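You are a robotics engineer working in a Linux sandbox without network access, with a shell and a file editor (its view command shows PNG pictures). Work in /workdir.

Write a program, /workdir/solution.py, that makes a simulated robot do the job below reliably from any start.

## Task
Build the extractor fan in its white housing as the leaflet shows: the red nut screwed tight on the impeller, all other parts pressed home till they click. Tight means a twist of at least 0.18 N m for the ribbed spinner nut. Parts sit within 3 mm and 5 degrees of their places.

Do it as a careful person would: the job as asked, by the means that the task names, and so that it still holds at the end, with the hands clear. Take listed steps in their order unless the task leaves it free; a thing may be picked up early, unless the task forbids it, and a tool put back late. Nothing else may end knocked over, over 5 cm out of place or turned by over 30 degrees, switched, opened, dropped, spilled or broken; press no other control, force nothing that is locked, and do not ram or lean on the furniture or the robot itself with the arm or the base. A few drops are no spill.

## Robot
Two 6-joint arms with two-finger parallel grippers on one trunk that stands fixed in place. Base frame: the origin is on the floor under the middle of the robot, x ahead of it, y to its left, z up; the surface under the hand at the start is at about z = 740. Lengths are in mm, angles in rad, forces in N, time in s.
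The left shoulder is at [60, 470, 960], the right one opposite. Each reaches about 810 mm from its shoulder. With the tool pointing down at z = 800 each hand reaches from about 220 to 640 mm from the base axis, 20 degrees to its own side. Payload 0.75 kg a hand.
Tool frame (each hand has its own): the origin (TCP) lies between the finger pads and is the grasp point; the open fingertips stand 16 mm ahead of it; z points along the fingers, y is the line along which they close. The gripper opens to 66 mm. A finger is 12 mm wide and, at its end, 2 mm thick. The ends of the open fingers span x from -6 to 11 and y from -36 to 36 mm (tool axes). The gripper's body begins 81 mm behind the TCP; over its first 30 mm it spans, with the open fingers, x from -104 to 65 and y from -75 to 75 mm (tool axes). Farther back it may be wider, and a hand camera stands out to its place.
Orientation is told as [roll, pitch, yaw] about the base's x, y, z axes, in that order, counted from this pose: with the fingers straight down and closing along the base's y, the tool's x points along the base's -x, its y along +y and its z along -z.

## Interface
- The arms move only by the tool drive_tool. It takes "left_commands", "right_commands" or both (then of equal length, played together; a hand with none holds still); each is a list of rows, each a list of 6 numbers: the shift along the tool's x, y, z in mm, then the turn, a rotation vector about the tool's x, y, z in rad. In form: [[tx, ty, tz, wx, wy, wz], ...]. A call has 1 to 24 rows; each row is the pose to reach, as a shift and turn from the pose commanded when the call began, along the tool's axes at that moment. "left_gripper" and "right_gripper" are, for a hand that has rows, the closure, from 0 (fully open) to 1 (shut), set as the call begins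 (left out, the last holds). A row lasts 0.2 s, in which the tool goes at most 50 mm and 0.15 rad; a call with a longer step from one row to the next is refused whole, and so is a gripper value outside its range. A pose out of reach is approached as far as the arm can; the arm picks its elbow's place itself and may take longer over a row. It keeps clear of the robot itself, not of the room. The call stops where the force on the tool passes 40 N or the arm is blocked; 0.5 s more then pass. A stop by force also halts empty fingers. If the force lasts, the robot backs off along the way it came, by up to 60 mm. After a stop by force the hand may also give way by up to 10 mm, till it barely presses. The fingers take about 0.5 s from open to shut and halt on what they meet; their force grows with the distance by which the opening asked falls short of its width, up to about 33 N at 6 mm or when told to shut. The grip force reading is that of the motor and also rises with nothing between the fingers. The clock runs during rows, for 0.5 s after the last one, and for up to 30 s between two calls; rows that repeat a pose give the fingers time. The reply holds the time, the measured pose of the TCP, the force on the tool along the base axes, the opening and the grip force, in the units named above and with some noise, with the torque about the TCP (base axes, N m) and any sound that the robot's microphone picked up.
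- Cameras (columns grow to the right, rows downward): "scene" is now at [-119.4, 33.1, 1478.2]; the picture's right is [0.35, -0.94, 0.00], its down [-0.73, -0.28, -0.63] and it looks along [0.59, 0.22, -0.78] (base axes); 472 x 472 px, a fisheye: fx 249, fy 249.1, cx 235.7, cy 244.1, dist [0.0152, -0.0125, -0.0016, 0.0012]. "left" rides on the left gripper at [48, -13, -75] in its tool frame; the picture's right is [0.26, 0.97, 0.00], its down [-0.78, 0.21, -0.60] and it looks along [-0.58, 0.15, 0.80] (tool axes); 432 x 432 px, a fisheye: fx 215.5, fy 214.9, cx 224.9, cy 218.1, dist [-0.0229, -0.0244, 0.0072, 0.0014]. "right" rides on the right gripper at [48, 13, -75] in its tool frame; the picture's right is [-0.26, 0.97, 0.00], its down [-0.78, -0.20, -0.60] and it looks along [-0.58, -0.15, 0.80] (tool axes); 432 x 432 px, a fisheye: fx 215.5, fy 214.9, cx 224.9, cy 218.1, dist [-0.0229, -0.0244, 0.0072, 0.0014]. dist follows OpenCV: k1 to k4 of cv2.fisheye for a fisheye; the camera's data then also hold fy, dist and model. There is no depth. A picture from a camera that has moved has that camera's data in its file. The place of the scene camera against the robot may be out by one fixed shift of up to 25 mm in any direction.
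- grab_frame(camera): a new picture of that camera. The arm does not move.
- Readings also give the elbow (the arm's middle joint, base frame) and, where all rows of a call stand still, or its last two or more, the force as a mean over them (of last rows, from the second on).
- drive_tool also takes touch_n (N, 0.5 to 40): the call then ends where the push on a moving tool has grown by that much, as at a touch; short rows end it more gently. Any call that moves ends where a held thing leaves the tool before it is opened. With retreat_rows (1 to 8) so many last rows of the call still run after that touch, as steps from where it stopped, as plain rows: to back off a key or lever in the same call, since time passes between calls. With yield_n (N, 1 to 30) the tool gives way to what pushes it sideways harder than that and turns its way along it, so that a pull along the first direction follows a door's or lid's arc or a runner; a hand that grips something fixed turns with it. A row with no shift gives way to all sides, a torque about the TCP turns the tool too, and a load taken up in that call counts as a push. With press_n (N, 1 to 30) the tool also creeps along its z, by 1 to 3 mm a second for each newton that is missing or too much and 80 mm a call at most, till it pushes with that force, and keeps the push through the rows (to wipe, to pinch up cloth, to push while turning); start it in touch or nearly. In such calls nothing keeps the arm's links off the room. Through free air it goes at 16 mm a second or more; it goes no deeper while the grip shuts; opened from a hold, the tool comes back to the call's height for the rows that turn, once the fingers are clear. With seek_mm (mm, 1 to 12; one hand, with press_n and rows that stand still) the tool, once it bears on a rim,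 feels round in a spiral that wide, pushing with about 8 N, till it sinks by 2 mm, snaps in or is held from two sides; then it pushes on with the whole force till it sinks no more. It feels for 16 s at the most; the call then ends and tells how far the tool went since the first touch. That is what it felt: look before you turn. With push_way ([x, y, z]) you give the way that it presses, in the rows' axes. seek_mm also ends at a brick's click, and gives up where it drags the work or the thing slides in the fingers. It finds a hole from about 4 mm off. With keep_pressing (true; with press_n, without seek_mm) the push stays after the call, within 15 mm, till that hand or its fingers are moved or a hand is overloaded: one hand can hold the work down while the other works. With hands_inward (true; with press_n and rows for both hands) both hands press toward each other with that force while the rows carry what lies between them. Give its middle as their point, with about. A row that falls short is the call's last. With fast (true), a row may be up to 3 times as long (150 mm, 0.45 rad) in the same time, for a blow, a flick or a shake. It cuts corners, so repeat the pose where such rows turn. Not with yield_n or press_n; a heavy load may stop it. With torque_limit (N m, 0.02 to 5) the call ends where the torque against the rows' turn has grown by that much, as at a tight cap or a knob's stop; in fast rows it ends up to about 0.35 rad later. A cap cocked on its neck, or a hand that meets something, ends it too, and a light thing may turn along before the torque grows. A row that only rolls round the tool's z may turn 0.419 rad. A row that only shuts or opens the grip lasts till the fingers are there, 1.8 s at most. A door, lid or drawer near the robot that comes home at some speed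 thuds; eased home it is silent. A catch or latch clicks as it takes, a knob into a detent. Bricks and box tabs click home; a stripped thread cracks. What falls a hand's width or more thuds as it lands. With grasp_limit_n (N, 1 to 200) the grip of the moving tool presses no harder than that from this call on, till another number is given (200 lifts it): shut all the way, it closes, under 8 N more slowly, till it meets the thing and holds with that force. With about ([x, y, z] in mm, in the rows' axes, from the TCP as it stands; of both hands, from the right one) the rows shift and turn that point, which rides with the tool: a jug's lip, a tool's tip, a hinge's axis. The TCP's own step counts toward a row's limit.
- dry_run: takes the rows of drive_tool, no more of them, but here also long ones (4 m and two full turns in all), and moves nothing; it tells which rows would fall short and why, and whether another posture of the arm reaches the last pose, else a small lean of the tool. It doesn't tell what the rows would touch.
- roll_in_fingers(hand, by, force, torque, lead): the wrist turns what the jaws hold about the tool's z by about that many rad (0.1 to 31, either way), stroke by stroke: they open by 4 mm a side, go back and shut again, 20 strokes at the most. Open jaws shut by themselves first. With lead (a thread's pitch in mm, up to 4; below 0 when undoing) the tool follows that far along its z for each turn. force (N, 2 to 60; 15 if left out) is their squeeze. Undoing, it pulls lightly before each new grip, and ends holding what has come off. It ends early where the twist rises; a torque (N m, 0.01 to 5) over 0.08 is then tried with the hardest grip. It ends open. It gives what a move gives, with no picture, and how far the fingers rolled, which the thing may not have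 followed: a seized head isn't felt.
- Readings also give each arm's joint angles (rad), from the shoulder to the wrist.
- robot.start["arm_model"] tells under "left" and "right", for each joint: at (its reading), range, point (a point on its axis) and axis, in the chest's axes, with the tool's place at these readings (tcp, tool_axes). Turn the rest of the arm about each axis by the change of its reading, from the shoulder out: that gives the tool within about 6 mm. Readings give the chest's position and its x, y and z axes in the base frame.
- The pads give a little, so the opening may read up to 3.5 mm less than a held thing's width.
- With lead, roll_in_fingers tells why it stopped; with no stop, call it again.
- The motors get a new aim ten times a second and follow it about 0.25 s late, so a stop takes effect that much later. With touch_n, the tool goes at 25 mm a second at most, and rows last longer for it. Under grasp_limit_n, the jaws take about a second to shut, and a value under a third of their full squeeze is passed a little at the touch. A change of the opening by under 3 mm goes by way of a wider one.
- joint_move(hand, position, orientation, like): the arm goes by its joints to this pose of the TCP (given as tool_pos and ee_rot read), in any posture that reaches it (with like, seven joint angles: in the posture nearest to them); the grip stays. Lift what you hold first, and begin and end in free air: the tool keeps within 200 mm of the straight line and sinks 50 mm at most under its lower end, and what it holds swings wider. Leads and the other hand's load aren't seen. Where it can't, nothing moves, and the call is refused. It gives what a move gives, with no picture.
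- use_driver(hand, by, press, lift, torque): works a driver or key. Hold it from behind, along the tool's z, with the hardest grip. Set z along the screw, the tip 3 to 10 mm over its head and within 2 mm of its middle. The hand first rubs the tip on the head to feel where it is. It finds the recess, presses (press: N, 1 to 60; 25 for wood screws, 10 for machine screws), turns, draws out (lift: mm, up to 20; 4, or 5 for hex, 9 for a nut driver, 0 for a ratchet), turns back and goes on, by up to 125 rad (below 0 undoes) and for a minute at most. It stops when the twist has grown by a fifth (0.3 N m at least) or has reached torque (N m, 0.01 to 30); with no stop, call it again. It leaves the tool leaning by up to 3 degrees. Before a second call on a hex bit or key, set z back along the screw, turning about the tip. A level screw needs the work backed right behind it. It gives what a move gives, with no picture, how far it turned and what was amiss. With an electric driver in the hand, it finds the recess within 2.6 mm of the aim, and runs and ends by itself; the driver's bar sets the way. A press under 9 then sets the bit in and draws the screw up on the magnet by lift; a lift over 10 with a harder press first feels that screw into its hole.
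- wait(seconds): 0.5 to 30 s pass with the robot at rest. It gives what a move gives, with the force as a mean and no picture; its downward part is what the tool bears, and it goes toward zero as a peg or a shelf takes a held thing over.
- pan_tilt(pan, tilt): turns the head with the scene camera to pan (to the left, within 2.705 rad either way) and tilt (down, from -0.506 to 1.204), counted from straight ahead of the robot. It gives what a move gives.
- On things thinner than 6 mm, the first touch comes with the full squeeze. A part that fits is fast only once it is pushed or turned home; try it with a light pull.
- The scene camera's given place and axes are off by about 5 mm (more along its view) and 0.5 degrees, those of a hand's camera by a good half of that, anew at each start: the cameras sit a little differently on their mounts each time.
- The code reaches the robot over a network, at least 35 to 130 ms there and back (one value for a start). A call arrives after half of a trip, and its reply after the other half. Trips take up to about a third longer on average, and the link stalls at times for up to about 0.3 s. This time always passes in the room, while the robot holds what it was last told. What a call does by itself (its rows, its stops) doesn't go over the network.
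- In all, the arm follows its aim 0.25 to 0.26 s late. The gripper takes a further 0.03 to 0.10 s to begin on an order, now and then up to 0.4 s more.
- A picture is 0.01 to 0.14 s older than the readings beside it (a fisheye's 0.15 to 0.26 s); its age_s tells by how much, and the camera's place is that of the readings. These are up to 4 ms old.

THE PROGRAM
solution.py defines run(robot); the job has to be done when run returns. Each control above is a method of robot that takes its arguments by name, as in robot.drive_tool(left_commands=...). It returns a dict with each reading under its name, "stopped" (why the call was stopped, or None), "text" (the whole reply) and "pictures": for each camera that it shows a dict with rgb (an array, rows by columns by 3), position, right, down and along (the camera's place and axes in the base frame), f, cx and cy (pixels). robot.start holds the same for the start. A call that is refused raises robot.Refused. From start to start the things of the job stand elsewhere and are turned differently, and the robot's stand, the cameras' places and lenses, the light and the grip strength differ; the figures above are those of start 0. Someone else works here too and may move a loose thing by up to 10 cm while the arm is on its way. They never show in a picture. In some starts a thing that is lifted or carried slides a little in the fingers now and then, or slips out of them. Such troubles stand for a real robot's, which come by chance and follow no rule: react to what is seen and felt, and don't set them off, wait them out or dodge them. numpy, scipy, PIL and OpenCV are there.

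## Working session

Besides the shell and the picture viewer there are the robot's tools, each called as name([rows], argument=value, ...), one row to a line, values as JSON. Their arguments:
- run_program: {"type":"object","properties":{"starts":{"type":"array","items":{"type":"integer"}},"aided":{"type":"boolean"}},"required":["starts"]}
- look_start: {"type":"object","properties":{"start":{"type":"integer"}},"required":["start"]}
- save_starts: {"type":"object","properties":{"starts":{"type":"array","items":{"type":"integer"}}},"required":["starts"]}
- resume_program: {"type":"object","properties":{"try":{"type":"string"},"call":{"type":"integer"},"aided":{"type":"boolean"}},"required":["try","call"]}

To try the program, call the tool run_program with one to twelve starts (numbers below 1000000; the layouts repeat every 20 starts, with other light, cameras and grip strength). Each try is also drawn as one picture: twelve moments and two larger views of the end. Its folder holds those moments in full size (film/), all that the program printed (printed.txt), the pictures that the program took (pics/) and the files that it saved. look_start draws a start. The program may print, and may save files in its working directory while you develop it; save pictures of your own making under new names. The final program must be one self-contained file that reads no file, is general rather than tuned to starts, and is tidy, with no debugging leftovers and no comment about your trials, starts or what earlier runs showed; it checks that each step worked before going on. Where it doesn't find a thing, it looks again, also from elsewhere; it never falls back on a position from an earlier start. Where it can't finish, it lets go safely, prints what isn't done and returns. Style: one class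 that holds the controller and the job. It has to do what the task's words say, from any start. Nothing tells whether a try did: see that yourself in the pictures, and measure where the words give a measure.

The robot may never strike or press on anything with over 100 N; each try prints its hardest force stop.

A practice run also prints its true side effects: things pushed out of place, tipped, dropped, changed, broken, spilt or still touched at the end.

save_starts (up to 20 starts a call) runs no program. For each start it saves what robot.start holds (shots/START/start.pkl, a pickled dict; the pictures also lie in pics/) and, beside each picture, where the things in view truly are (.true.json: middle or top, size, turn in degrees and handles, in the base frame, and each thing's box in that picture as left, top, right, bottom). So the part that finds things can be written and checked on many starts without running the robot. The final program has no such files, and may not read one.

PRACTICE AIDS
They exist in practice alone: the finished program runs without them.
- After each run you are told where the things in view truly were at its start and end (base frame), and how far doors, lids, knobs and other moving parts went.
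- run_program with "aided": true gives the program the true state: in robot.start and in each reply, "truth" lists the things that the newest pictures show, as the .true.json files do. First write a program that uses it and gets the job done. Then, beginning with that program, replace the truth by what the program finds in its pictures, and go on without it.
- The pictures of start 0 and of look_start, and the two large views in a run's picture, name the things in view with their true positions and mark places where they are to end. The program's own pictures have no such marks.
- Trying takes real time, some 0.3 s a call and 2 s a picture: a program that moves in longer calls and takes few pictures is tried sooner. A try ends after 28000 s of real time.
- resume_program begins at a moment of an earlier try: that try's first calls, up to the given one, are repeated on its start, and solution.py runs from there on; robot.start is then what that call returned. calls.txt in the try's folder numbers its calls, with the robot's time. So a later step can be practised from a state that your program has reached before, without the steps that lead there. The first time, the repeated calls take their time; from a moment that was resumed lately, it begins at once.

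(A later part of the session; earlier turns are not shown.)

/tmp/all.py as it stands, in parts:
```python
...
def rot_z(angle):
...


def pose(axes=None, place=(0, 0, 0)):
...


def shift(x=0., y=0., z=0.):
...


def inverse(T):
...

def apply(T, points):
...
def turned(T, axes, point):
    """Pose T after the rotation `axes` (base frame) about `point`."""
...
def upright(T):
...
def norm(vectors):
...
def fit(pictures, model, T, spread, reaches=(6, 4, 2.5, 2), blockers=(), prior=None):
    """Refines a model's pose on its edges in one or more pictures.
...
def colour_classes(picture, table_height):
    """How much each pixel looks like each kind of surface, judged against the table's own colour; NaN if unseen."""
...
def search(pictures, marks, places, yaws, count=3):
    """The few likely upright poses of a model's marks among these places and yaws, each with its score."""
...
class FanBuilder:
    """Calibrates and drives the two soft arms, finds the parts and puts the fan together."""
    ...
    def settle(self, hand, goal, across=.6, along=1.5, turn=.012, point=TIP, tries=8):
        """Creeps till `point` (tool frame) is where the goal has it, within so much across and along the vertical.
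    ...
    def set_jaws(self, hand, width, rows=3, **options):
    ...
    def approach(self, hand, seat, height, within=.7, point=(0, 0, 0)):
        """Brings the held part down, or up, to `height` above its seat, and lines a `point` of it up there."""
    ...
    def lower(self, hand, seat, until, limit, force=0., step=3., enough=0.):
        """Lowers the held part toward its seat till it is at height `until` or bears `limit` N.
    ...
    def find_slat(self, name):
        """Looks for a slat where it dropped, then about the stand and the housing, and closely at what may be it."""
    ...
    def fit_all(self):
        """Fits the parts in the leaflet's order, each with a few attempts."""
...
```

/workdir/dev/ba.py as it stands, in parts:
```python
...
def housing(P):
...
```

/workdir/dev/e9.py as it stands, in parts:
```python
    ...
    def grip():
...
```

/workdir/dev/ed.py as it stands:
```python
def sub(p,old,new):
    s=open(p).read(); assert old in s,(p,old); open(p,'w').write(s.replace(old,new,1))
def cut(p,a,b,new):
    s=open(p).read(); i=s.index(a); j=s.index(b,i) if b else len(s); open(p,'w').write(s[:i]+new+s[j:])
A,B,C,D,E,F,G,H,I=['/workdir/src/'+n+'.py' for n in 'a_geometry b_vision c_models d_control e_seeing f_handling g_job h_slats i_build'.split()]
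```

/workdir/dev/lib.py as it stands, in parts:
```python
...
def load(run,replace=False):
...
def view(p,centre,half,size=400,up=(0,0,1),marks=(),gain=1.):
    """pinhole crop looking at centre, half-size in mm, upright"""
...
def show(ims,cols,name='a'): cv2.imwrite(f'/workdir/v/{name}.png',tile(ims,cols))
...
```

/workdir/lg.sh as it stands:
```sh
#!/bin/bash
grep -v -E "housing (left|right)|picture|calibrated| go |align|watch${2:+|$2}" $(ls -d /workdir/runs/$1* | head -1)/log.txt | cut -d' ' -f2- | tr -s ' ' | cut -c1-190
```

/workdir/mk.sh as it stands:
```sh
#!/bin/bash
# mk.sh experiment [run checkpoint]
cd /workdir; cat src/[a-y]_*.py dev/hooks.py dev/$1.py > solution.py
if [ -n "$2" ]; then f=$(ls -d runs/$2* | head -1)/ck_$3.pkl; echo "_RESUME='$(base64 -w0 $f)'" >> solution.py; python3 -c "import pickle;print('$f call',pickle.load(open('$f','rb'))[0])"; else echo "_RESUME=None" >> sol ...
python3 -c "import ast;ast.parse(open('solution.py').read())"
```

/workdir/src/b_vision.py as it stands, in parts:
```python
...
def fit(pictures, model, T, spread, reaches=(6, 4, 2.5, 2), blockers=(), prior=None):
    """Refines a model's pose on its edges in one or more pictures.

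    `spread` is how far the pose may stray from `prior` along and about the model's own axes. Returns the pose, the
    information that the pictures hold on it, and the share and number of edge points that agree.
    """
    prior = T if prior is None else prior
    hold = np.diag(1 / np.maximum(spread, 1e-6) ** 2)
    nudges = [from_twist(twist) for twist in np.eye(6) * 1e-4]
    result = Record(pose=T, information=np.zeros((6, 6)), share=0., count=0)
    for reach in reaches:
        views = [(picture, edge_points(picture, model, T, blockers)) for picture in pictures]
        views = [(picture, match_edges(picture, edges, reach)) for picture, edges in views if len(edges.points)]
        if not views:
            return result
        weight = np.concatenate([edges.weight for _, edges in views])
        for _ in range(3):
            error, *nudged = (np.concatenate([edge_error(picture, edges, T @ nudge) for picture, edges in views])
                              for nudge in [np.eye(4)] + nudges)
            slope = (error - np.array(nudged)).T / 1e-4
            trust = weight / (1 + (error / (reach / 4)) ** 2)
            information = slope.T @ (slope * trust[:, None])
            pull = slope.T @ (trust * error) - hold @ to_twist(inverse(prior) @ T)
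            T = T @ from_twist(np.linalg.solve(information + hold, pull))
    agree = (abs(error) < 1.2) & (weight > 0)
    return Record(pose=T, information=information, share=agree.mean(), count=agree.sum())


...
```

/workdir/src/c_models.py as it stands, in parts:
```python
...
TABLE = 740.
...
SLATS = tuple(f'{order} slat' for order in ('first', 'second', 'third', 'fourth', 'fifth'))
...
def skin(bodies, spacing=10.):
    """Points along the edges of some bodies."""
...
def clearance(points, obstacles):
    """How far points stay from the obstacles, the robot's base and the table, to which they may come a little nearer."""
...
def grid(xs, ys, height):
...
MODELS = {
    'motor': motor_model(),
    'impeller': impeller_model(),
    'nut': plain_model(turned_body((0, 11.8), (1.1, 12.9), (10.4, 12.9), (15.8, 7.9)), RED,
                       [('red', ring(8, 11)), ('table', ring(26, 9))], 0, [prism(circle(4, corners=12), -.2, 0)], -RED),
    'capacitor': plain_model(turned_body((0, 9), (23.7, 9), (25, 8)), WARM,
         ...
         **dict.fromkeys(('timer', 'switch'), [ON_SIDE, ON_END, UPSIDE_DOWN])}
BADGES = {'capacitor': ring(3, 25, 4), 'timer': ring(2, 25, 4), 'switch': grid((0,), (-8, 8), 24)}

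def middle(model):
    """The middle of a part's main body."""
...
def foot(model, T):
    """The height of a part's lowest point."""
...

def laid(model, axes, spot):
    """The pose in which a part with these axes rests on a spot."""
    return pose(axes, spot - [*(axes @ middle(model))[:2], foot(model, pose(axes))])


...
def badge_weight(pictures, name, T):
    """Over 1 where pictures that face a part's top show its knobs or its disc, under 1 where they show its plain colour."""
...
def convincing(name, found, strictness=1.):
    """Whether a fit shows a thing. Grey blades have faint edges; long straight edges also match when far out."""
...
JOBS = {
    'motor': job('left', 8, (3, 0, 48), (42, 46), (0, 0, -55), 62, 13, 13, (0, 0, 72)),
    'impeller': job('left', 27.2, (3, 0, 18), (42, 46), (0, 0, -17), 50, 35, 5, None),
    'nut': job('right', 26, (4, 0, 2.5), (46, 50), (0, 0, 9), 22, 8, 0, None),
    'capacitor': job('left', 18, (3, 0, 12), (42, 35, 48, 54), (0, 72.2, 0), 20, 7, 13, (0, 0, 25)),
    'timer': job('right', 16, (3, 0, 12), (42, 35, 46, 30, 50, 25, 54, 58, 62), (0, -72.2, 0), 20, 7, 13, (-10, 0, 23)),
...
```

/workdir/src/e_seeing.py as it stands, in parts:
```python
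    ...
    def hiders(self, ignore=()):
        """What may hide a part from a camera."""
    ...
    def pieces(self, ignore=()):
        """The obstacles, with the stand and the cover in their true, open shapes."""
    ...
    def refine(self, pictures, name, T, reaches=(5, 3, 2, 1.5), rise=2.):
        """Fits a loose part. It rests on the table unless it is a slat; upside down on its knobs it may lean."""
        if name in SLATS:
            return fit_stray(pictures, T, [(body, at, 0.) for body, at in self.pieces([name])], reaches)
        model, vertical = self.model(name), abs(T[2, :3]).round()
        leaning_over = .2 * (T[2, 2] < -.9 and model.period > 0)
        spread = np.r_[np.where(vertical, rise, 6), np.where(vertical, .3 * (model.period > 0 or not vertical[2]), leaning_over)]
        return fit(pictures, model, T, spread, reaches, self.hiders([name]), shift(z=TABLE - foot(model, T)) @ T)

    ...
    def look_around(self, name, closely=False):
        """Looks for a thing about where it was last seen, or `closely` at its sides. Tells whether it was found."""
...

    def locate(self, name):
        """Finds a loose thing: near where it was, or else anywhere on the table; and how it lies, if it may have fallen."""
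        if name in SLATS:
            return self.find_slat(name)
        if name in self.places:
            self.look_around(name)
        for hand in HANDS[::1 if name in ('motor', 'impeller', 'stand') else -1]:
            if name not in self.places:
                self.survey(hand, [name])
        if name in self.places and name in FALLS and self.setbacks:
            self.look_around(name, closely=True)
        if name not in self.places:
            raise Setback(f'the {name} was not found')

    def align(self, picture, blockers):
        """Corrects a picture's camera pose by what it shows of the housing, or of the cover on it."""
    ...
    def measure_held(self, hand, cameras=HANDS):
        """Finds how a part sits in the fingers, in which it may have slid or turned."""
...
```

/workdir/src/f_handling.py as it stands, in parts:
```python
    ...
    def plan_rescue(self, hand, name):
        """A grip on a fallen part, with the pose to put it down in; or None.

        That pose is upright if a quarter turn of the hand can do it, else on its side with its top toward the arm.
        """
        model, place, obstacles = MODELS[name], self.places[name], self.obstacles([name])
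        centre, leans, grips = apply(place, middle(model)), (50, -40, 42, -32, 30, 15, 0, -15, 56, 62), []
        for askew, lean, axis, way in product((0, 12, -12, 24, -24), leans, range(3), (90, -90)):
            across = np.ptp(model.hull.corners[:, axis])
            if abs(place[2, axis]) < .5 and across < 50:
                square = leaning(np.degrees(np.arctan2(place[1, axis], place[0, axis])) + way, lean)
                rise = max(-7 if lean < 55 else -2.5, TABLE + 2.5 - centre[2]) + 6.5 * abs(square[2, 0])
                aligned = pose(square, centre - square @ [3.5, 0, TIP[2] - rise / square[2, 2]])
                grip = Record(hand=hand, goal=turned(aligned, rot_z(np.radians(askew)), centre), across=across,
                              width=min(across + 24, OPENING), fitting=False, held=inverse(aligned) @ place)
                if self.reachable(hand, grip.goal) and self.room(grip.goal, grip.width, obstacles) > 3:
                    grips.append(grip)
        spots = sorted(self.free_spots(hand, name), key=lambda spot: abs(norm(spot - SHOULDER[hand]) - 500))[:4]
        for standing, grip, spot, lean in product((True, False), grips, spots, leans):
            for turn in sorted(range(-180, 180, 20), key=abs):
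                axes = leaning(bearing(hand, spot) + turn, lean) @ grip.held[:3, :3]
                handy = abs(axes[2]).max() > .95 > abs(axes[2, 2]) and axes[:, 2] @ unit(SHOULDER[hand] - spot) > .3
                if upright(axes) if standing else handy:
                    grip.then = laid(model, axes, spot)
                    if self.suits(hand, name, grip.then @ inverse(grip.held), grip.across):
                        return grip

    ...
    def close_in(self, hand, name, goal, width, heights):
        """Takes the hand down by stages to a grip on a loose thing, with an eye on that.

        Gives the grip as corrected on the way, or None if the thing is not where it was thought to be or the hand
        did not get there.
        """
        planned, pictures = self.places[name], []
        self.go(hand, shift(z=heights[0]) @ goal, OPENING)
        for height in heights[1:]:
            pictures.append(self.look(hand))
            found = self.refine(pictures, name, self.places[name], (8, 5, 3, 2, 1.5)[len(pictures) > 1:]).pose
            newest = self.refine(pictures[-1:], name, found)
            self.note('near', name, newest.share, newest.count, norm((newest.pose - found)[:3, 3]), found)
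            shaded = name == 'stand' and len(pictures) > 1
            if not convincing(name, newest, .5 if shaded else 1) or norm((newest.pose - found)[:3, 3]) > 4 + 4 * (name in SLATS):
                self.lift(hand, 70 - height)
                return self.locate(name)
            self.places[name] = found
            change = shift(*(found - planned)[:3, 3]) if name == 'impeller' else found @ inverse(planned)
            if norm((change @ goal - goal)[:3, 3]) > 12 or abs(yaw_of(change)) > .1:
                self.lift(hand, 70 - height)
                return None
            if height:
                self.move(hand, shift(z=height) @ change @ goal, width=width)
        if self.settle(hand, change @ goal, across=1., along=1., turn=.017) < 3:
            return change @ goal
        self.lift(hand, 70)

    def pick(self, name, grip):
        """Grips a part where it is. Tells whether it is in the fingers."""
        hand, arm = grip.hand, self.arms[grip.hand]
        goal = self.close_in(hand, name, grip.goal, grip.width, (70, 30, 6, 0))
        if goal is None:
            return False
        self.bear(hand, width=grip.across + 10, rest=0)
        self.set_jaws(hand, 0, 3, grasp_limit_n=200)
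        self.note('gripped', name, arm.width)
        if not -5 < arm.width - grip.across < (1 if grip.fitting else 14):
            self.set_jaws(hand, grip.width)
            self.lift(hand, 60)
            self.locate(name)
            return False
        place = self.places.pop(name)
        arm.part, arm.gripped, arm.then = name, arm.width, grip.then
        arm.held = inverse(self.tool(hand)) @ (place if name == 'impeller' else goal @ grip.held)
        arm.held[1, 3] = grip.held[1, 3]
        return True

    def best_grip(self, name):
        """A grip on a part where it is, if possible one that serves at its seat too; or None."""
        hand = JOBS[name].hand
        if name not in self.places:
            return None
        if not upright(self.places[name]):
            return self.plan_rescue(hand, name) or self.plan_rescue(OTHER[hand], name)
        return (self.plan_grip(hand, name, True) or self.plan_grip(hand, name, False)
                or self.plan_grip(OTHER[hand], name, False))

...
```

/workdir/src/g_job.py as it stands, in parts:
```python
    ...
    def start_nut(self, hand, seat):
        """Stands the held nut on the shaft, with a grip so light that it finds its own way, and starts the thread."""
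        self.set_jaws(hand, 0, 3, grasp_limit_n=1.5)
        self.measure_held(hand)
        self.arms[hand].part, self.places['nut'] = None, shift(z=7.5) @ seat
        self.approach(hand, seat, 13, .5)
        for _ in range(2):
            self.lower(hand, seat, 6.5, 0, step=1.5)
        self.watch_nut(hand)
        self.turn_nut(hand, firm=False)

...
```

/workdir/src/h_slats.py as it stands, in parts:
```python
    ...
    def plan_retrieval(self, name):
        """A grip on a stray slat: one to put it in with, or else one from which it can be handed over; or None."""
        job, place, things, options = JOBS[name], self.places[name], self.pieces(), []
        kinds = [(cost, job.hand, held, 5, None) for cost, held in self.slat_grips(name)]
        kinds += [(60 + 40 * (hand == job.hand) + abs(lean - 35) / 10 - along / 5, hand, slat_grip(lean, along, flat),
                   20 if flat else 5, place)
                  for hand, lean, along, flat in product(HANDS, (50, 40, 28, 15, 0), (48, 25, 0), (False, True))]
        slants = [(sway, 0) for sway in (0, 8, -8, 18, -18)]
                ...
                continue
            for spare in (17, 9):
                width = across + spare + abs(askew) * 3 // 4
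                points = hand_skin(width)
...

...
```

```bash
cd /workdir; for d in runs/07[37]* runs/06[0-9]*; do grep -q "checkpoint nutin" $d/log.txt 2>/dev/null || continue; echo "$(basename $d) $(grep -B14 -A6 -m1 "checkpoint nutin" $d/log.txt | grep -E "lower|stroke|truth.*nut" | sed -E 's/^[0-9.]+ c[0-9]+ //; s/lower [0-9.]+ \[ *[-0-9.]+ +[-0-9.]+ +([-0-9.]+) *\].*/\1/; s/stroke False/S/; s/.*truth.*(nut [-0-9 ]+ y[-0-9]+ t[0-9]+).*/\1/' | tr -s ' ' | tr '\n' ' ')"; done | cut -c1-190; python3 - <<'EOF'
import pickle,glob,numpy as np
d=pickle.load(open('/workdir/runs/077_start120/dump.pkl','rb'))
for k in range(1094,1114):
    c,kw,r=d['replies'][k]
    if 'left_tool_pos' in r: print(k+1,c,len(kw.get('left_commands',[])),len(kw.get('right_commands',[])),r['left_tool_pos'],r['left_ee_rot'],r['left_force'],r['left_grip_width'])
EOF
```

```text
073_start100 nut 580 1 846 y-27 t0 12.32 12.55 S False 23.30 [4.52 4.07 8.75] 1  nut 580 0 830 y-27 t0 
073_start101 nut 582 0 845 y-88 t1 11.77 10.75 10.39 10.42 S False 23.40 [1.75 1.2 5.6 ] 1  nut 580 0 830 y-115 t0 
073_start102 nut 582 2 843 y-70 t1 8.89 9. 8.79 S False 23.30 [-0.08 -0.03 9.48] 1  nut 580 0 830 y-78 t0 
073_start103 11.7 9.14 8.12 7.21 7.12 7.13 S True 23.50 [ 0.37 -0.28 1.41] 1  nut 580 0 829 y-18 t0 
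073_start104 nut 581 2 843 y6 t1 nut 582 2 843 y6 t1 9.14 6.34 S False 23.60 [-0.21 -0.07 -1.28] 1  nut 580 0 829 y-18 t0 
073_start105 nut 580 0 839 y-35 t1 7.77 6.98 6.57 6.48 S True 23.40 [-0.09 -0.08 0.85] 1  nut 580 0 829 y-62 t0 
073_start106 nut 582 1 843 y-14 t1 11.08 8.51 8.31 7.9 S True 23.40 [1.66 0.26 3.08] 1  nut 580 0 829 y-63 t0 
073_start107 12.07 9.65 7.99 7.68 7.18 6.97 S True 25.20 [1.58 0.44 1.94] 1  nut 580 0 829 y-93 t0 
077_start118 11.1 8.33 7.42 7.03 6.84 S True 23.30 [ 1.43 -0.18 1.48] 0  nut 580 -1 829 y-108 t0 
077_start119 10.69 7.95 7.25 6.83 4.52 S True 25.20 [ 1.39 0.4 -0.19] 1  nut 580 0 829 y-175 t0 
077_start120 nut 578 -3 842 y-24 t1 9.07 7.7 7.31 7.02 S True 23.50 [3.11 0.99 1.15] 1  nut 580 0 829 y-61 t0 
077_start121 11.02 10.21 9.44 9.25 8.62 8.32 S True 23.80 [ 1.18 -0.55 -0.65] 1  nut 543 2 803 y-43 t155 
077_start122 8.97 8.09 7.88 6.81 6.36 S True 23.40 [1.35 0.17 5.44] 1  nut 580 0 829 y-108 t0 
077_start123 nut 582 3 845 y2 t1 8.21 7.81 7.52 S True 23.40 [ 1.15 -0.27 -0.12] 1  nut 580 0 829 y-18 t0 
062_start28 nut 580 1 845 y-66 t1 nut 581 1 845 y-66 t1 lower 0.00 [-2.42 0.24 7.26 -0.07 0.14 0.02] 23.70 lower 0 [-2.15 0.24 6.96 -0.07 0.35 -0.06] 23.70 lower 0.00 [-0.29 -0.23 5.98 -0.05
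062_start35 nut 581 0 843 y-96 t1 lower 0.00 [ 0.63 0.17 12.22 0.09 -0.5 0.36] 25.40 lower 0.00 [ 0.36 0.16 11.69 -0.16 -0.1 -0.16] 25.40 lower 0.00 [ 0.95 0.26 11.41 0.07 -0.33 -0.08] 25.40
062_start36 nut 580 1 843 y-71 t1 lower 0.00 [-0.24 -0.02 11.67 0.06 0.18 -0.06] 23.60 lower 0 [-0.03 -1.02 8.18 -0.12 0.32 -0.11] 23.60 lower 0 [ 0.2 -0.65 7.98 0. 0.22 -0.11] 23.60 lower 0
062_start38 nut 582 1 846 y-69 t0 lower 0.00 [-1.48 -0.07 9.03 0.11 0.08 -0.08] 23.50 lower 0 [-0.11 -0.19 8.63 -0.09 -0.12 -0.07] 23.80 lower 0.00 [ 0.05 -0.48 8.44 -0.08 -0.09 -0.22] 23.50
062_start43 nut 580 1 844 y2 t1 lower 0.00 [-0.67 -0.24 11.83 0.18 0.07 -0.02] 25.10 lower 0 [-0.49 0.17 9.46 0.09 0.2 -0.28] 25.10 lower 0 [-0.13 -0. 9.14 0.12 -0.03 -0.17] 25.10 lower 0.00
062_start45 nut 583 2 845 y-34 t1 nut 583 3 845 y-34 t1 lower 0.00 [-1.21 0.24 7.3 0.21 0.47 -0.01] 25.00 lower 0 [-0.39 -0.25 6.43 0.42 -0.04 -0.13] 25.00 S False 23.40 [ 0.47 0.45 -0. ] 1 
063_start35 nut 581 0 842 y-96 t1 lower 0.00 [-1.07 -0.79 10.24 0.11 0.25 -0.04] 25.40 lower 0 [-0.29 0.05 8.56 0.01 0.18 -0.01] 25.40 lower 0 [ 0.23 0.24 7.86 0.07 -0.09 -0.02] 25.40 lower 
063_start45 lower 0.00 [ 0.31 0.05 10.48 -0.17 -0.06 -0.01] 24.60 lower 0 [-0.35 0.27 7.66 0.23 0.23 0.05] 24.30 lower 0 [ 0.33 -0.4 7.28 0.06 -0.05 -0.13] 24.20 lower 0.00 [ 0.5 -0.61 6.78 
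063_start50 nut 580 0 842 y-57 t0 lower 0.00 [ 0.03 -0.26 9.36 -0.2 0.2 0.03] 25.10 lower 0 [ 0.26 -0.26 7.17 -0.16 0.1 0.01] 25.10 lower 0 [ 0.65 -0. 6.78 -0.03 -0.09 -0.05] 25.10 lower 0.0
063_start52 nut 581 -2 843 y-72 t1 lower 0.00 [ 0.11 -0.07 8.27 -0.22 0.05 0.19] 23.50 lower 0 [ 0.13 -0.23 7.16 0.13 0.09 0.08] 23.50 lower 0 [ 0.98 -0.18 6.28 -0.17 -0.19 -0.07] 23.50 S Tr
063_start54 nut 581 2 845 y-49 t1 lower 0.00 [-0.49 0.21 8.89 -0.16 0.33 -0.07] 25.20 lower 0 [-0.3 0.08 8.62 -0.14 0.24 0.25] 25.20 lower 0.00 [-0.15 -0. 8.4 -0.21 0.23 0.21] 25.20 S True 2
063_start55 nut 581 0 842 y-136 t1 lower 0.00 [ 0.13 -0.48 8.45 -0.17 0.13 -0.33] 25.70 lower 0 [ 0.39 0. 7.75 -0. 0.05 -0.29] 25.40 lower 0 [ 0.48 0.32 7.47 0.18 0.14 -0.19] 25.40 lower 0.0
066_start72 8.74 7.22 6.93 6.31 S True 23.40 [ 1.57 -0.19 -0.55] 1  nut 580 0 829 y162 t0 
066_start73 nut 580 2 841 y-12 t1 13.46 9.49 7.36 6.27 S True 23.60 [ 1.59 -0.49 0.35] 1  nut 580 0 829 y-62 t0 
066_start74 9.57 8.57 7.98 8.01 8.02 S True 25.20 [ 0.69 -0.18 3.64] 1  nut 580 0 829 y-86 t0 
066_start75 14.68 13.75 12.76 12.27 12.91 S False 25.10 [0.02 1.39 8.37] 1  nut 580 0 830 y-123 t0 
066_start76 nut 582 1 843 y-58 t0 12.26 9.69 7.96 7.97 S True 23.30 [2.26 0.46 4.45] 1  nut 580 0 829 y-108 t0 
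066_start77 14.2 13.99 11.81 8.03 7.42 7.26 S True 25.20 [-0.26 -0.37 1.36] 1  nut 580 0 829 y-85 t0 
066_start78 nut 582 1 844 y-70 t1 9.93 7.77 7.52 7.17 S True 23.40 [1.67 0.44 2.29] 1  nut 580 0 829 y-108 t0 
066_start79 nut 581 3 846 y-137 t0 6.96 5.16 S True 25.20 [1.03 0.08 0.12] 1  nut 580 0 829 y-169 t0 
066_start80 8.87 7.72 7.22 7.03 7.33 S True 23.40 [0.89 0.23 3.47] 1  nut 580 0 829 y26 t0 
066_start81 8.39 7.83 6.73 6.79 5.51 S True 23.50 [2.25 0.25 1.64] 1  nut 580 0 829 y28 t0 
066_start82 nut 582 0 843 y-125 t1 8.79 8.11 8.05 8.18 S True 24.80 [1.7 0.55 4.45] 1  nut 580 0 829 y-141 t0 
066_start83 nut 581 3 849 y-151 t2 nut 581 3 850 y-151 t2 10.45 10.34 10.36 S False 23.70 [2.83 2.68 6.43] 1  nut 580 0 830 y-155 t0 
069_start31 10.72 10.23 9.84 9.24 7.67 6.94 6.92 S True 23.30 [ 3.13 -0.18 -0.22] 1  nut 580 0 829 y-108 t0 
069_start53 nut 582 1 844 y-11 t1 12.79 12.59 12.19 S False 23.70 [1.68 1.26 8.59] 1  nut 580 0 830 y-16 t0 
069_start70 nut 582 2 845 y-56 t1 nut 582 3 845 y-56 t1 7.7 6.57 6.09 S True 24.60 [3. 0.45 1.05] 1  nut 580 0 829 y-95 t0 
069_start84 nut 581 2 843 y5 t1 8.13 7.33 7.33 7.33 S True 23.90 [ 0.92 -0.32 3.07] 1  nut 580 0 829 y-24 t0 
069_start85 nut 581 1 842 y-35 t1 11.19 7.75 7.68 7.73 S True 23.60 [ 0.01 -0.24 1.56] 1  nut 580 0 829 y-63 t0 
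069_start86 nut 582 0 844 y-13 t1 13.28 11.81 7.88 6.79 6.37 S True 25.20 [1.75 0.09 1.73] 1  nut 580 0 829 y-45 t0 
069_start87 nut 579 0 843 y7 t1 9.44 7.56 7.43 7.23 S True 23.40 [ 0.7 -0.55 1.26] 1  nut 580 0 829 y-18 t0 
069_start88 nut 581 3 844 y-65 t1 8.88 7.36 6.25 S True 23.60 [-0.67 -0.62 0.39] 1  nut 580 0 829 y-108 t0 
1095 joint_move 0 0 [635.2, 380.3, 756.4] [0.019, -0.235, -1.976] [-22.2, 2.1, 4.2] 58.9
1096 joint_move 0 0 [635.9, 380.1, 756.1] [0.017, -0.236, -1.977] [-24.5, 2.3, 6.3] 59.1
1097 joint_move 0 0 [636.1, 380.4, 756.0] [0.019, -0.236, -1.976] [21.4, -1.5, 8.2] 58.6
1098 joint_move 0 0 [635.8, 380.4, 756.1] [0.021, -0.236, -1.976] [-3.3, -1.1, 7.5] 58.6
1099 joint_move 0 0 [635.7, 380.4, 756.2] [0.019, -0.238, -1.976] [-18.3, 1.5, 6.2] 58.6
1100 joint_move 0 0 [636.1, 380.3, 756.0] [0.019, -0.234, -1.976] [21.1, -1.2, 10.4] 58.9
1101 joint_move 0 0 [635.8, 380.3, 756.1] [0.019, -0.234, -1.976] [1.4, 0.7, 7.4] 58.6
1102 joint_move 0 0 [635.7, 380.3, 756.1] [0.017, -0.234, -1.976] [-20.4, 1.2, 6.3] 58.6
1103 drive_tool 2 0 [636.0, 380.4, 755.9] [0.017, -0.23, -1.972] [1.5, 0.3, 9.8] 58.6
1104 drive_tool 1 0 [635.9, 380.2, 756.2] [0.016, -0.228, -1.972] [21.4, -1.5, 2.8] 58.9
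1105 drive_tool 4 0 [634.9, 381.8, 757.1] [0.016, -0.23, -1.971] [-0.7, 0.7, 0.5] 18.9
1106 drive_tool 5 0 [634.1, 382.1, 785.5] [0.009, -0.227, -1.969] [-3.1, 0.0, -5.2] 18.9
1107 drive_tool 2 0 [634.2, 382.1, 786.3] [0.011, -0.227, -1.97] [-1.3, -0.5, -5.0] 18.9
1108 drive_tool 0 12 [635.3, 381.9, 788.2] [0.014, -0.225, -1.971] [1.6, -0.8, -5.1] 18.9
1109 drive_tool 10 0 [618.5, 381.2, 949.0] [0.024, -0.229, -1.955] [21.2, -1.5, 0.6] 18.9
1110 drive_tool 24 0 [435.4, 57.0, 956.5] [1.185, 0.272, -1.705] [5.3, -11.7, -4.0] 18.9
1111 drive_tool 3 0 [389.5, 22.7, 953.6] [1.232, 0.211, -1.875] [3.9, -10.3, -3.8] 18.9
1112 drive_tool 2 0 [389.0, 22.7, 931.0] [1.223, 0.209, -1.876] [1.8, -2.4, 2.5] 18.9
1113 drive_tool 2 0 [388.9, 22.9, 930.8] [1.223, 0.211, -1.876] [-0.9, 1.4, -1.4] 18.9
1114 drive_tool 0 18 [389.1, 22.7, 931.3] [1.223, 0.209, -1.876] [0.2, 0.6, -0.3] 18.9
```

```bash
cd /workdir; cat > dev/t89.py <<'EOF'
exec(open('/workdir/dev/lib.py').read())
import re
P,d=load('077_start120'); L=open('/workdir/runs/077_start120/log.txt').read()
idx=[int(m[1]) for m in re.findall(r'c(\d+) picture (\d+)',L) if 1080<int(m[0])<1120]; print(idx)
ims=[view(P[i],(625,350,750),90,300) for i in idx[1:5]]+[cv2.resize(P[i].rgb.astype(np.uint8)[...,::-1],(300,300)) for i in idx[-1:]]
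show(ims,5)
EOF
python3 dev/t89.py; grep -E "c11(0[5-9]|1[0-5]) " runs/077_start120/log.txt | cut -c1-150
```

```text
[133, 134, 135, 136, 137, 138, 139]
1526.0 c1105 gripped fifth slat 18.90 [-36.62 -10.    26.96 -75.34 -57.81 -57.81] True
1528.5 c1107 go right 37.23 0.00 T[ 400.  -330.   980.   -29.5  167.5    2.6]
1531.6 c1108 go left 28.49 21.20 T[396.6  35.  937.6 100.6  62.9  63.5]
1543.5 c1113 go right 38.37 0.00 T[430.5 -77.7 958.4 -78.7  87.1  77.1]
```

View /workdir/v/a.png

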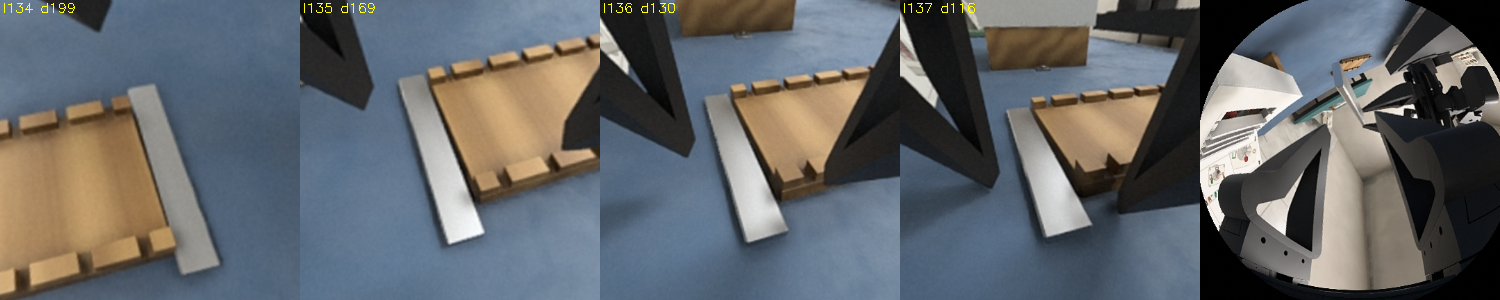

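```bash
cd /workdir; cat > dev/t89.py <<'EOF'
exec(open('/workdir/dev/lib.py').read())
import re
P,d=load('077_start121'); L=open('/workdir/runs/077_start121/log.txt').read()
idx=[int(m[1]) for m in re.findall(r'c(\d+) picture (\d+)',L) if 186<int(m[0])<222]; print(idx)
H=d['state']['housing']; print(H[:3,3])
ims=[view(P[i],apply(H,[0,0,30 if k<4 else 5]),32 if k<4 else 55,300) for k,i in enumerate(idx)]
show(ims,3)
for k in range(199,217):
    c,kw,r=d['replies'][k]
    if 'left_tool_pos' in r: print(k+1,c,len(kw.get('left_commands',[])),len(kw.get('right_commands',[])),r['right_tool_pos'],r['right_ee_rot'],r['right_force'],r['right_grip_width'],r['right_finger_force'])
EOF
python3 dev/t89.py; grep -E "c(19[0-9]) align" runs/077_start121/log.txt | cut -c1-150
```

```text
[39, 40, 41, 42, 43, 44]
[575.26   2.34 805.25]
200 drive_tool 0 2 [566.5, 16.0, 855.3] [-0.14, -0.834, 0.909] [15.0, 15.3, -3.6] 25.2 3.3
201 drive_tool 0 2 [565.6, 14.7, 845.6] [-0.129, -0.824, 0.899] [-1.1, -0.5, 4.3] 24.5 3.0
202 joint_move 0 0 [565.8, 14.8, 846.4] [-0.133, -0.824, 0.902] [-4.9, -5.3, -4.9] 24.8 4.2
203 joint_move 0 0 [567.2, 17.0, 853.3] [-0.127, -0.839, 0.9] [0.8, 0.6, -4.4] 24.5 3.1
204 joint_move 0 0 [567.0, 15.8, 850.4] [-0.134, -0.837, 0.906] [3.8, 4.9, 4.2] 24.5 3.2
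205 drive_tool 0 2 [566.5, 15.8, 848.4] [-0.134, -0.836, 0.904] [-11.2, -12.4, 2.2] 24.5 2.3
206 drive_tool 0 2 [567.0, 16.5, 847.6] [-0.136, -0.837, 0.906] [-7.6, -6.5, 3.0] 24.8 3.7
207 drive_tool 0 2 [566.7, 16.5, 846.8] [-0.134, -0.838, 0.904] [2.5, 2.4, 6.5] 24.8 3.6
208 drive_tool 0 2 [566.8, 16.5, 846.6] [-0.134, -0.839, 0.904] [1.8, 2.3, 6.0] 24.5 3.8
209 drive_tool 0 2 [566.7, 16.3, 846.0] [-0.134, -0.838, 0.904] [2.0, 2.0, 5.1] 24.5 3.3
210 drive_tool 0 2 [566.7, 16.3, 845.7] [-0.133, -0.838, 0.902] [-2.3, -2.7, 5.2] 24.5 3.2
211 drive_tool 6 0 [566.7, 16.1, 844.6] [-0.133, -0.838, 0.902] [-2.4, -2.9, 5.1] 24.5 2.8
212 drive_tool 2 0 [566.6, 16.1, 844.2] [-0.133, -0.838, 0.902] [-2.4, -3.3, 4.7] 24.5 2.6
213 drive_tool 0 2 [566.4, 16.0, 844.1] [-0.132, -0.836, 0.904] [1.3, 2.1, -0.2] 24.0 7.5
214 drive_tool 0 8 [567.4, 18.2, 848.7] [-0.089, -0.878, 0.208] [-13.5, -18.1, 3.7] 23.8 6.8
215 drive_tool 0 1 [567.1, 16.8, 845.1] [-0.096, -0.876, 0.208] [-10.4, -15.3, 1.8] 34.8 0.0
216 wait 0 0 [567.1, 17.0, 845.1] [-0.096, -0.876, 0.208] [-9.7, -13.4, 2.4] 34.8 0.1
217 wait 0 0 [567.1, 17.1, 845.2] [-0.096, -0.878, 0.208] [-9.4, -14.1, 2.2] 34.8 0.1
273.0 c193 align left 0.70 241 [ 0.45  0.72 -0.31 -0.1   0.06  0.17]
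273.0 c193 align right 0.44 176 [-0.5  -0.77 -0.22 -0.03  0.04  0.14]
278.0 c199 align left 0.68 234 [ 0.55  0.47  0.23 -0.14  0.07  0.15]
278.0 c199 align right 0.43 180 [-0.81 -0.68 -0.06 -0.08  0.05  0.08]
```

View /workdir/v/a.png

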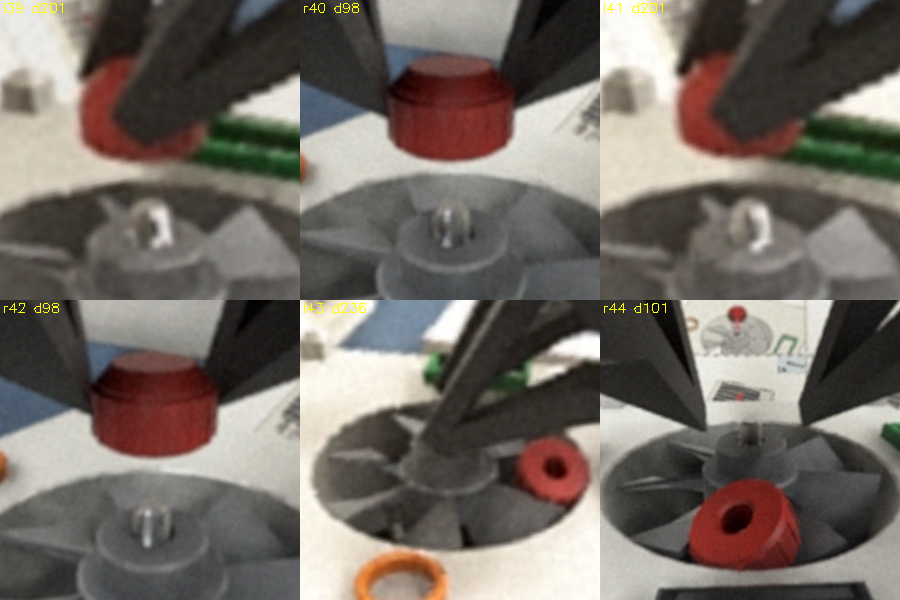

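```bash
cd /workdir/dev; cat > x.py <<'EOF'
from ed import *
sub(G,'''        self.set_jaws(hand, 0, 3, grasp_limit_n=1.5)
        self.measure_held(hand)
        self.arms[hand].part, self.places['nut'] = None, shift(z=7.5) @ seat
        self.approach(hand, seat, 13, .5)
''','''        self.approach(hand, seat, 18, 1.)
        self.set_jaws(hand, 0, 3, grasp_limit_n=1.5)
        self.measure_held(hand)
        self.arms[hand].part, self.places['nut'] = None, shift(z=7.5) @ seat
        self.settle(hand, shift(z=14.5) @ seat @ inverse(self.arms[hand].held), .5, 2., point=self.arms[hand].held[:3, 3])
''')
sub(G,'''        for _ in range(2):
            self.lower(hand, seat, 6.5, 0, step=1.5)
''','''        for _ in range(3):
            self.lower(hand, seat, 6.5, 0, step=1.5)
''')
sub(C,'''def laid(model, axes, spot):''','''def raised(name, T):
    """Whether a part is up on the housing rather than on the table."""
    return foot(MODELS[name], T) > TABLE + 30


def laid(model, axes, spot):''')
sub(E,'''        """Fits a loose part. It rests on the table unless it is a slat; upside down on its knobs it may lean."""
''','''        """Fits a loose part. On the table it lies square, or leans if upside down on its knobs; elsewhere anyhow."""
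''')
sub(E,'''        leaning_over = .2''','''        if raised(name, T):
            return fit(pictures, model, T, np.array([5, 5, 5, .3, .3, .3 * (model.period > 0)]), reaches, self.hiders([name]))
        leaning_over = .2''')
sub(E,'''    def locate(self, name):
        """Finds a loose thing: near where it was, or else anywhere on the table; and how it lies, if it may have fallen."""
        if name in SLATS:
            return self.find_slat(name)
        if name in self.places:
            self.look_around(name)
''','''    def look_on_housing(self, name):
        """Looks for a small part that has dropped onto the housing or the impeller. Tells whether it was found."""
        model, around = MODELS[name], np.arange(-90, 91, 3.)
        pictures = [self.view(JOBS[name].hand, self.housing[:3, 3], 180, turn, range(lean, 55, 8), 25)
                    for turn, lean in ((-60, 26), (0, 2), (60, 26))]
        for picture in pictures:
            self.align(picture, self.hiders())
            picture.classes = colour_classes(picture, TABLE)
        places = np.concatenate([grid(around, around, height) for height in (-10, 0)])
        for score, T in search(pictures, model.marks[:1], apply(self.housing, places[norm(places[:, :2]) > 22]), [0]):
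            fits = [self.refine(pictures, name, turned(T, axes, apply(T, middle(model))), (8, 6, 4, 2.5, 1.5))
                    for axes in Rotation.create_group('I').as_matrix()]
            found = max(fits, key=lambda option: option.count * option.share * badge_weight(pictures, name, option.pose))
            self.note('onhousing', name, score, found.share, found.count, found.pose, found.pose[:3, 2])
            if convincing(name, found, 1.5):
                self.places[name] = found.pose
                return True

    def locate(self, name):
        """Finds a loose thing: near where it was, or else anywhere; and how it lies, if it may have fallen."""
        if name in SLATS:
            return self.find_slat(name)
        if name in self.places and raised(name, self.places[name]):
            del self.places[name]
        if name in self.places:
            self.look_around(name)
        if name not in self.places and name in SMALL and self.setbacks and self.look_on_housing(name):
            return
''')
sub(C,'''BADGES = {''','''SMALL = ('nut', 'capacitor', 'timer', 'switch')
BADGES = {''')
sub(F,'''        centre, leans, grips = apply(place, middle(model)), (50, -40, 42, -32, 30, 15, 0, -15, 56, 62), []
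''','''        if not model.period:
            place = place @ pose(rot_z(np.arctan2(-place[2, 0], place[2, 1])))
        centre, leans, grips = apply(place, middle(model)), (50, -40, 42, -32, 30, 15, 0, -15, 56, 62), []
        floor, room = (max(foot(model, place), self.housing[2, 3] - 4), -2.5) if raised(name, place) else (TABLE, 3)
''')
sub(F,"TABLE + 2.5 - centre[2])","floor + 2.5 - centre[2])")
sub(F,"self.room(grip.goal, grip.width, obstacles) > 3:","self.room(grip.goal, grip.width, obstacles) > room:")
sub(F,'''        if not upright(self.places[name]):
''','''        if not upright(self.places[name]) or raised(name, self.places[name]):
''')
sub(H,'''            for spare in (17, 9):
''','''            if askew and clearance(apply(goal @ held, skin([MODELS[name].hull])), self.pieces([name])) < 1:
                continue
            for spare in (17, 9):
''')
EOF
python3 x.py; cd ..; grep -n "raised(\|'stand'" src/e_seeing.py | head; ./mk.sh e14 077_start121 nutin
```

```text
93:        return stand_model(self.stock) if name == 'stand' else MODELS[name]
139:        if raised(name, T):
197:        if name in self.places and raised(name, self.places[name]):
203:        for hand in HANDS[::1 if name in ('motor', 'impeller', 'stand') else -1]:
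runs/077_start121/ck_nutin.pkl call 216
```

```bash
cd /workdir; cat > dev/e27.py <<'EOF'
def _stop(b,hand): raise KeyError('fine')
FanBuilder.light_stroke=_stop
def experiment(b):
    b.fit_all()
EOF
./mk.sh e27 077_start121 nutin
```

```text
runs/077_start121/ck_nutin.pkl call 216
```

resume_program(try="077_start121", call=216, aided=true)

```text
start 121: the program ran to its end; ended at 1641 s after 801 calls; force stops 1, the hardest at 45 N; side effects: none; picture: runs/078_start121/film.png
truly, at the start (base frame, mm): fan impeller middle [639.0, 191.0, 753.0], turned -70.0 degrees; fan motor middle [539.0, 215.0, 776.0], turned -96.0 degrees; ribbed spinner nut middle [489.0, -428.0, 748.0], turned -105.0 degrees; timer module middle [642.0, -398.0, 752.0], turned -55.0 degrees; switch module middle [712.0, -400.0, 752.0], turned -75.0 degrees; fan cover middle [529.0, -256.0, 761.0], turned -95.0 degrees; grille slat middle [536.0, 336.0, 760.0], turned -63.0 degrees; grille slat middle [561.0, 349.0, 760.0], turned -63.0 degrees; grille slat middle [586.0, 361.0, 760.0], turned -63.0 degrees; grille slat middle [610.0, 374.0, 760.0], turned -63.0 degrees; grille slat middle [635.0, 387.0, 760.0], turned -63.0 degrees
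truly, at the end (base frame, mm): fan impeller middle [580.0, 0.0, 801.0], turned -90.0 degrees; fan motor middle [580.0, 0.0, 786.0], turned -93.0 degrees; ribbed spinner nut middle [546.0, 16.0, 803.0], turned -63.0 degrees; timer module middle [642.0, -398.0, 752.0], turned -55.0 degrees; switch module middle [712.0, -400.0, 752.0], turned -75.0 degrees; fan cover middle [529.0, -256.0, 761.0], turned -95.0 degrees; grille slat middle [536.0, 336.0, 760.0], turned -63.0 degrees; grille slat middle [561.0, 349.0, 760.0], turned -63.0 degrees; grille slat middle [586.0, 361.0, 760.0], turned -63.0 degrees; grille slat middle [610.0, 374.0, 760.0], turned -63.0 degrees; grille slat middle [635.0, 387.0, 760.0], turned -63.0 degrees; leaflet middle [814.0, -130.0, 873.0], turned -93.0 degrees; slat stand middle [586.0, 361.0, 748.0], turned -63.0 degrees
Trying again: the nut is not on the shaft.
Trying again: the nut could not be picked up.
Trying again: the nut could not be picked up.
Trying again: the nut could not be picked up.
08, in fetch
    raise Setback(f'the {name} could not be picked up')
<run_path>.Setback: the nut could not be picked up
```

```bash
cd /workdir; ./lg.sh 078 "sweep" | cut -c1-170 | head -70
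```

```text
c220 measure nut 0.02 1 [ 0. -0.01 0.04 0. 0. -0. ] T[ 0. -0. 16.5 0. 0. 16.5] [0, 0]
c225 measure nut 0.00 0 [0. 0. 0. 0. 0. 0.] T[ 0. 0. 16.5 0. 0. 16.5] [0, 0]
c226 Setback the nut is not on the shaft
 truth capacitor 593 -413 752 y-66 t0
c235 onhousing nut 1.00 0.59 70 T[536.6 6.9 810. 161. -0. 19.4] [ 0.23 -0.3 -0.92]
c239 near nut 0.52 27 0.57 T[536. 6.8 810.3 160. 0.1 20.9]
c242 near nut 0.39 24 1.42 T[535.8 7.1 810.1 159.8 0.2 21.4]
c245 near nut 0.29 18 0.71 T[534.9 7.1 810.7 158.4 0. 21.8]
c255 onhousing nut 1.00 0.55 65 T[536.8 7. 810.2 44.1 155.1 -22.9] [ 0.21 -0.34 -0.92]
c259 near nut 0.51 27 0.20 T[535. 6.5 810.7 42.2 152.1 -20.7]
c262 near nut 0.33 19 0.93 T[535.8 6.8 809.9 42. 153.1 -17.4]
c272 onhousing nut 1.00 0.60 72 T[536.4 6.9 810.2 144.1 60.4 8.7] [ 0.25 -0.33 -0.91]
c276 near nut 0.55 29 0.58 T[534.8 6.7 810.8 143.1 60.1 9.6]
c279 near nut 0.38 23 0.94 T[534.9 6.9 810.8 143.7 60.1 8.2]
c282 near nut 0.35 22 0.51 T[534.9 6.9 810.8 143.7 60. 7.9]
c290 settled right 8 [-0.73 -0.15 -1.65 -0.38 0.05 0.17]
 c292 !! stopped in row 1 (right hand): the force on the tool passed its limit at 45 N (the readings are from after the stop); the commanded pose is now the measured one
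c292 gripped nut 17.00
 truth impeller 580 0 801 y-90 t0; nut 546 16 803 y-63 t155
c304 onhousing nut 1.00 0.61 70 T[ 541.1 20.7 810.3 96.3 -138.7 27.7] [ 0.06 -0.35 -0.94]
c308 near nut 0.51 27 0.28 T[ 539.8 21.1 810.6 97.2 -138.7 32.8]
c311 near nut 0.31 18 0.27 T[ 540.3 21.1 810.4 97.1 -138.7 32.3]
c321 onhousing nut 1.00 0.62 71 T[540.9 21. 810.3 50.3 158.3 -30.3] [ 0.08 -0.39 -0.92]
c325 near nut 0.43 23 0.71 T[540.5 21.3 810.2 49.6 157.8 -28. ]
c328 near nut 0.39 22 0.55 T[540.5 21.4 810.1 49.5 157.7 -27.9]
c331 near nut 0.12 7 0.30 T[540.4 21.3 810.1 49.5 157.6 -28.1]
c341 onhousing nut 1.00 0.67 75 T[540.6 21.2 809.8 143.5 54.1 -1.2] [ 0.14 -0.42 -0.89]
c345 near nut 0.55 29 0.27 T[540.3 21.3 810. 146.9 55.2 -1.7]
c348 near nut 0.42 25 0.50 T[539.3 21.4 810.6 147.1 55. -2.6]
c351 near nut 0.23 14 0.97 T[539.2 21.4 810.8 147.3 54.9 -3.5]
c361 onhousing nut 1.00 0.59 67 T[540.7 21. 810.2 151.6 -47.7 16.6] [ 0.09 -0.39 -0.92]
c365 near nut 0.49 26 0.10 T[540.3 21.1 810.1 152.9 -47.6 17.9]
c368 near nut 0.30 17 0.68 T[540.2 21.3 810.3 151.9 -47.6 17.4]
c378 onhousing nut 1.00 0.55 63 T[540.7 20.9 810.5 151.6 -48.3 15.4] [ 0.07 -0.38 -0.92]
c382 near nut 0.48 26 0.64 T[539.6 21.3 810.6 151.7 -48.1 16.7]
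c385 near nut 0.30 17 0.64 T[540.1 21.3 810.5 151.8 -48.3 15.8]
c395 onhousing nut 1.00 0.58 66 T[541.1 20.9 810.2 131.3 91.6 -13.6] [ 0.05 -0.36 -0.93]
c399 near nut 0.53 28 0.64 T[540.1 21.3 810.4 129. 91. -10.6]
c402 near nut 0.36 21 0.61 T[540.7 21.4 810. 129. 90.9 -10.9]
c405 near nut 0.22 13 0.92 T[540.7 21.4 810.1 129.1 90.7 -12. ]
c415 onhousing nut 1.00 0.58 66 T[540.8 20.8 810.2 -0. 171.5 -30.9] [ 0.1 -0.35 -0.93]
c419 near nut 0.54 28 0.48 T[540.4 20.9 810.4 0.2 172. -32. ]
c422 near nut 0.39 22 0.38 T[540.4 21.2 810.4 0.3 171.7 -33.9]
c425 near nut 0.12 7 0.18 T[540.5 21.3 810.3 0.2 171.4 -33.8]
c435 onhousing nut 1.00 0.59 67 T[ 541.1 20.7 810.2 96.7 -138.5 29. ] [ 0.07 -0.36 -0.93]
c435 Setback the nut could not be picked up
c445 onhousing nut 1.00 0.63 72 T[ 541.1 20.9 810.2 96.3 -137.6 29.5] [ 0.06 -0.37 -0.93]
c449 near nut 0.47 25 0.65 T[ 540.2 21.1 810.3 98.2 -138.8 32. ]
c452 near nut 0.32 19 1.49 T[ 540.6 21.2 810.1 97.5 -138.2 32.3]
c462 onhousing nut 1.00 0.60 68 T[ 540.9 20.8 810.4 96.7 -138.4 29.3] [ 0.07 -0.36 -0.93]
c466 near nut 0.47 25 0.08 T[ 540.2 21.3 810.1 97.7 -138.6 33.4]
c469 near nut 0.37 21 1.13 T[ 540.5 21.4 810.1 96.9 -138. 32.9]
c472 near nut 0.09 5 0.67 T[ 540.3 21.4 810.2 96.6 -137.7 33. ]
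c482 onhousing nut 1.00 0.60 68 T[540.7 20.7 810.2 136.7 -92. 23.8] [ 0.1 -0.35 -0.93]
c486 near nut 0.50 26 0.07 T[540.2 21.4 810.1 134.9 -90.8 26.3]
c489 near nut 0.30 17 0.80 T[540.7 21.4 810.1 134.9 -91.1 24.6]
c499 onhousing nut 1.00 0.57 65 T[540.7 20.8 810.2 -0. 170.6 -31.2] [ 0.11 -0.35 -0.93]
c503 near nut 0.47 25 0.48 T[539.7 21. 810.6 0.2 170.5 -33.1]
c506 near nut 0.37 22 0.55 T[539.2 21.1 810.9 0.3 170.6 -33.7]
c509 near nut 0.23 14 0.90 T[539.2 21.2 810.8 0.3 170.8 -33.7]
c519 onhousing nut 1.00 0.64 74 T[ 540.6 20.9 810.4 60.8 -163.4 37.4] [ 0.12 -0.39 -0.91]
c523 near nut 0.55 29 0.14 T[ 540. 20.9 810.4 61. -164. 35.3]
c526 near nut 0.47 28 0.16 T[ 539.7 21.1 810.5 60.7 -163.5 35.8]
c529 near nut 0.13 8 0.78 T[ 539.3 21.1 810.8 60.7 -163.6 35.4]
c539 onhousing nut 1.00 0.64 74 T[540.6 20.8 810.4 0. 171.5 -32.3] [ 0.09 -0.36 -0.93]
c543 near nut 0.46 25 0.76 T[539.5 21.4 810.6 -0.4 169.5 -34. ]
c546 near nut 0.42 24 0.58 T[540.9 21.4 810.1 0. 171. -33.5]
c549 near nut 0.12 7 0.67 T[540.9 21.4 810.2 0. 171. -33.8]
c559 onhousing nut 1.00 0.57 65 T[540.5 20.8 810.3 90.1 133.2 -20.3] [ 0.12 -0.37 -0.92]
c563 near nut 0.53 28 0.31 T[539.6 21.4 810.4 89.8 132.9 -20.4]
```

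```bash
cd /workdir/dev; cat > x.py <<'EOF'
from ed import *
sub(F,"(max(foot(model, place), self.housing[2, 3] - 4), -2.5) if","(self.housing[2, 3] - 2, -1) if")
sub(F,'''            shaded = name == 'stand' and len(pictures) > 1
''','''            shaded = (name == 'stand' or raised(name, found)) and len(pictures) > 1
''')
sub(F,"if not convincing(name, newest, .5 if shaded else 1) or","if not convincing(name, newest, .5 if shaded else 1) and not (name in SMALL and shaded) or")
sub(F,'''        self.set_jaws(hand, 0, 3, grasp_limit_n=200)
        self.note('gripped', name, arm.width)
        if not -5 < arm.width - grip.across < (1 if grip.fitting else 14):''','''        if raised(name, self.places[name]):
            self.set_jaws(hand, 0, 5, grasp_limit_n=7)
        self.set_jaws(hand, 0, 3, grasp_limit_n=200)
        self.note('gripped', name, arm.width)
        if not (-5 if grip.fitting else -grip.across / 2) < arm.width - grip.across < (1 if grip.fitting else 14):''')
EOF
python3 x.py; cd ..; cat >> dev/e27.py <<'EOF'
_call=FanBuilder.call
def _capped(b,*a,**k):
    if b.robot.n>CAP: raise KeyError('cap')
    return _call(b,*a,**k)
FanBuilder.call=_capped
CAP=330
EOF
./mk.sh e27 077_start121 nutin
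```

```text
runs/077_start121/ck_nutin.pkl call 216
```

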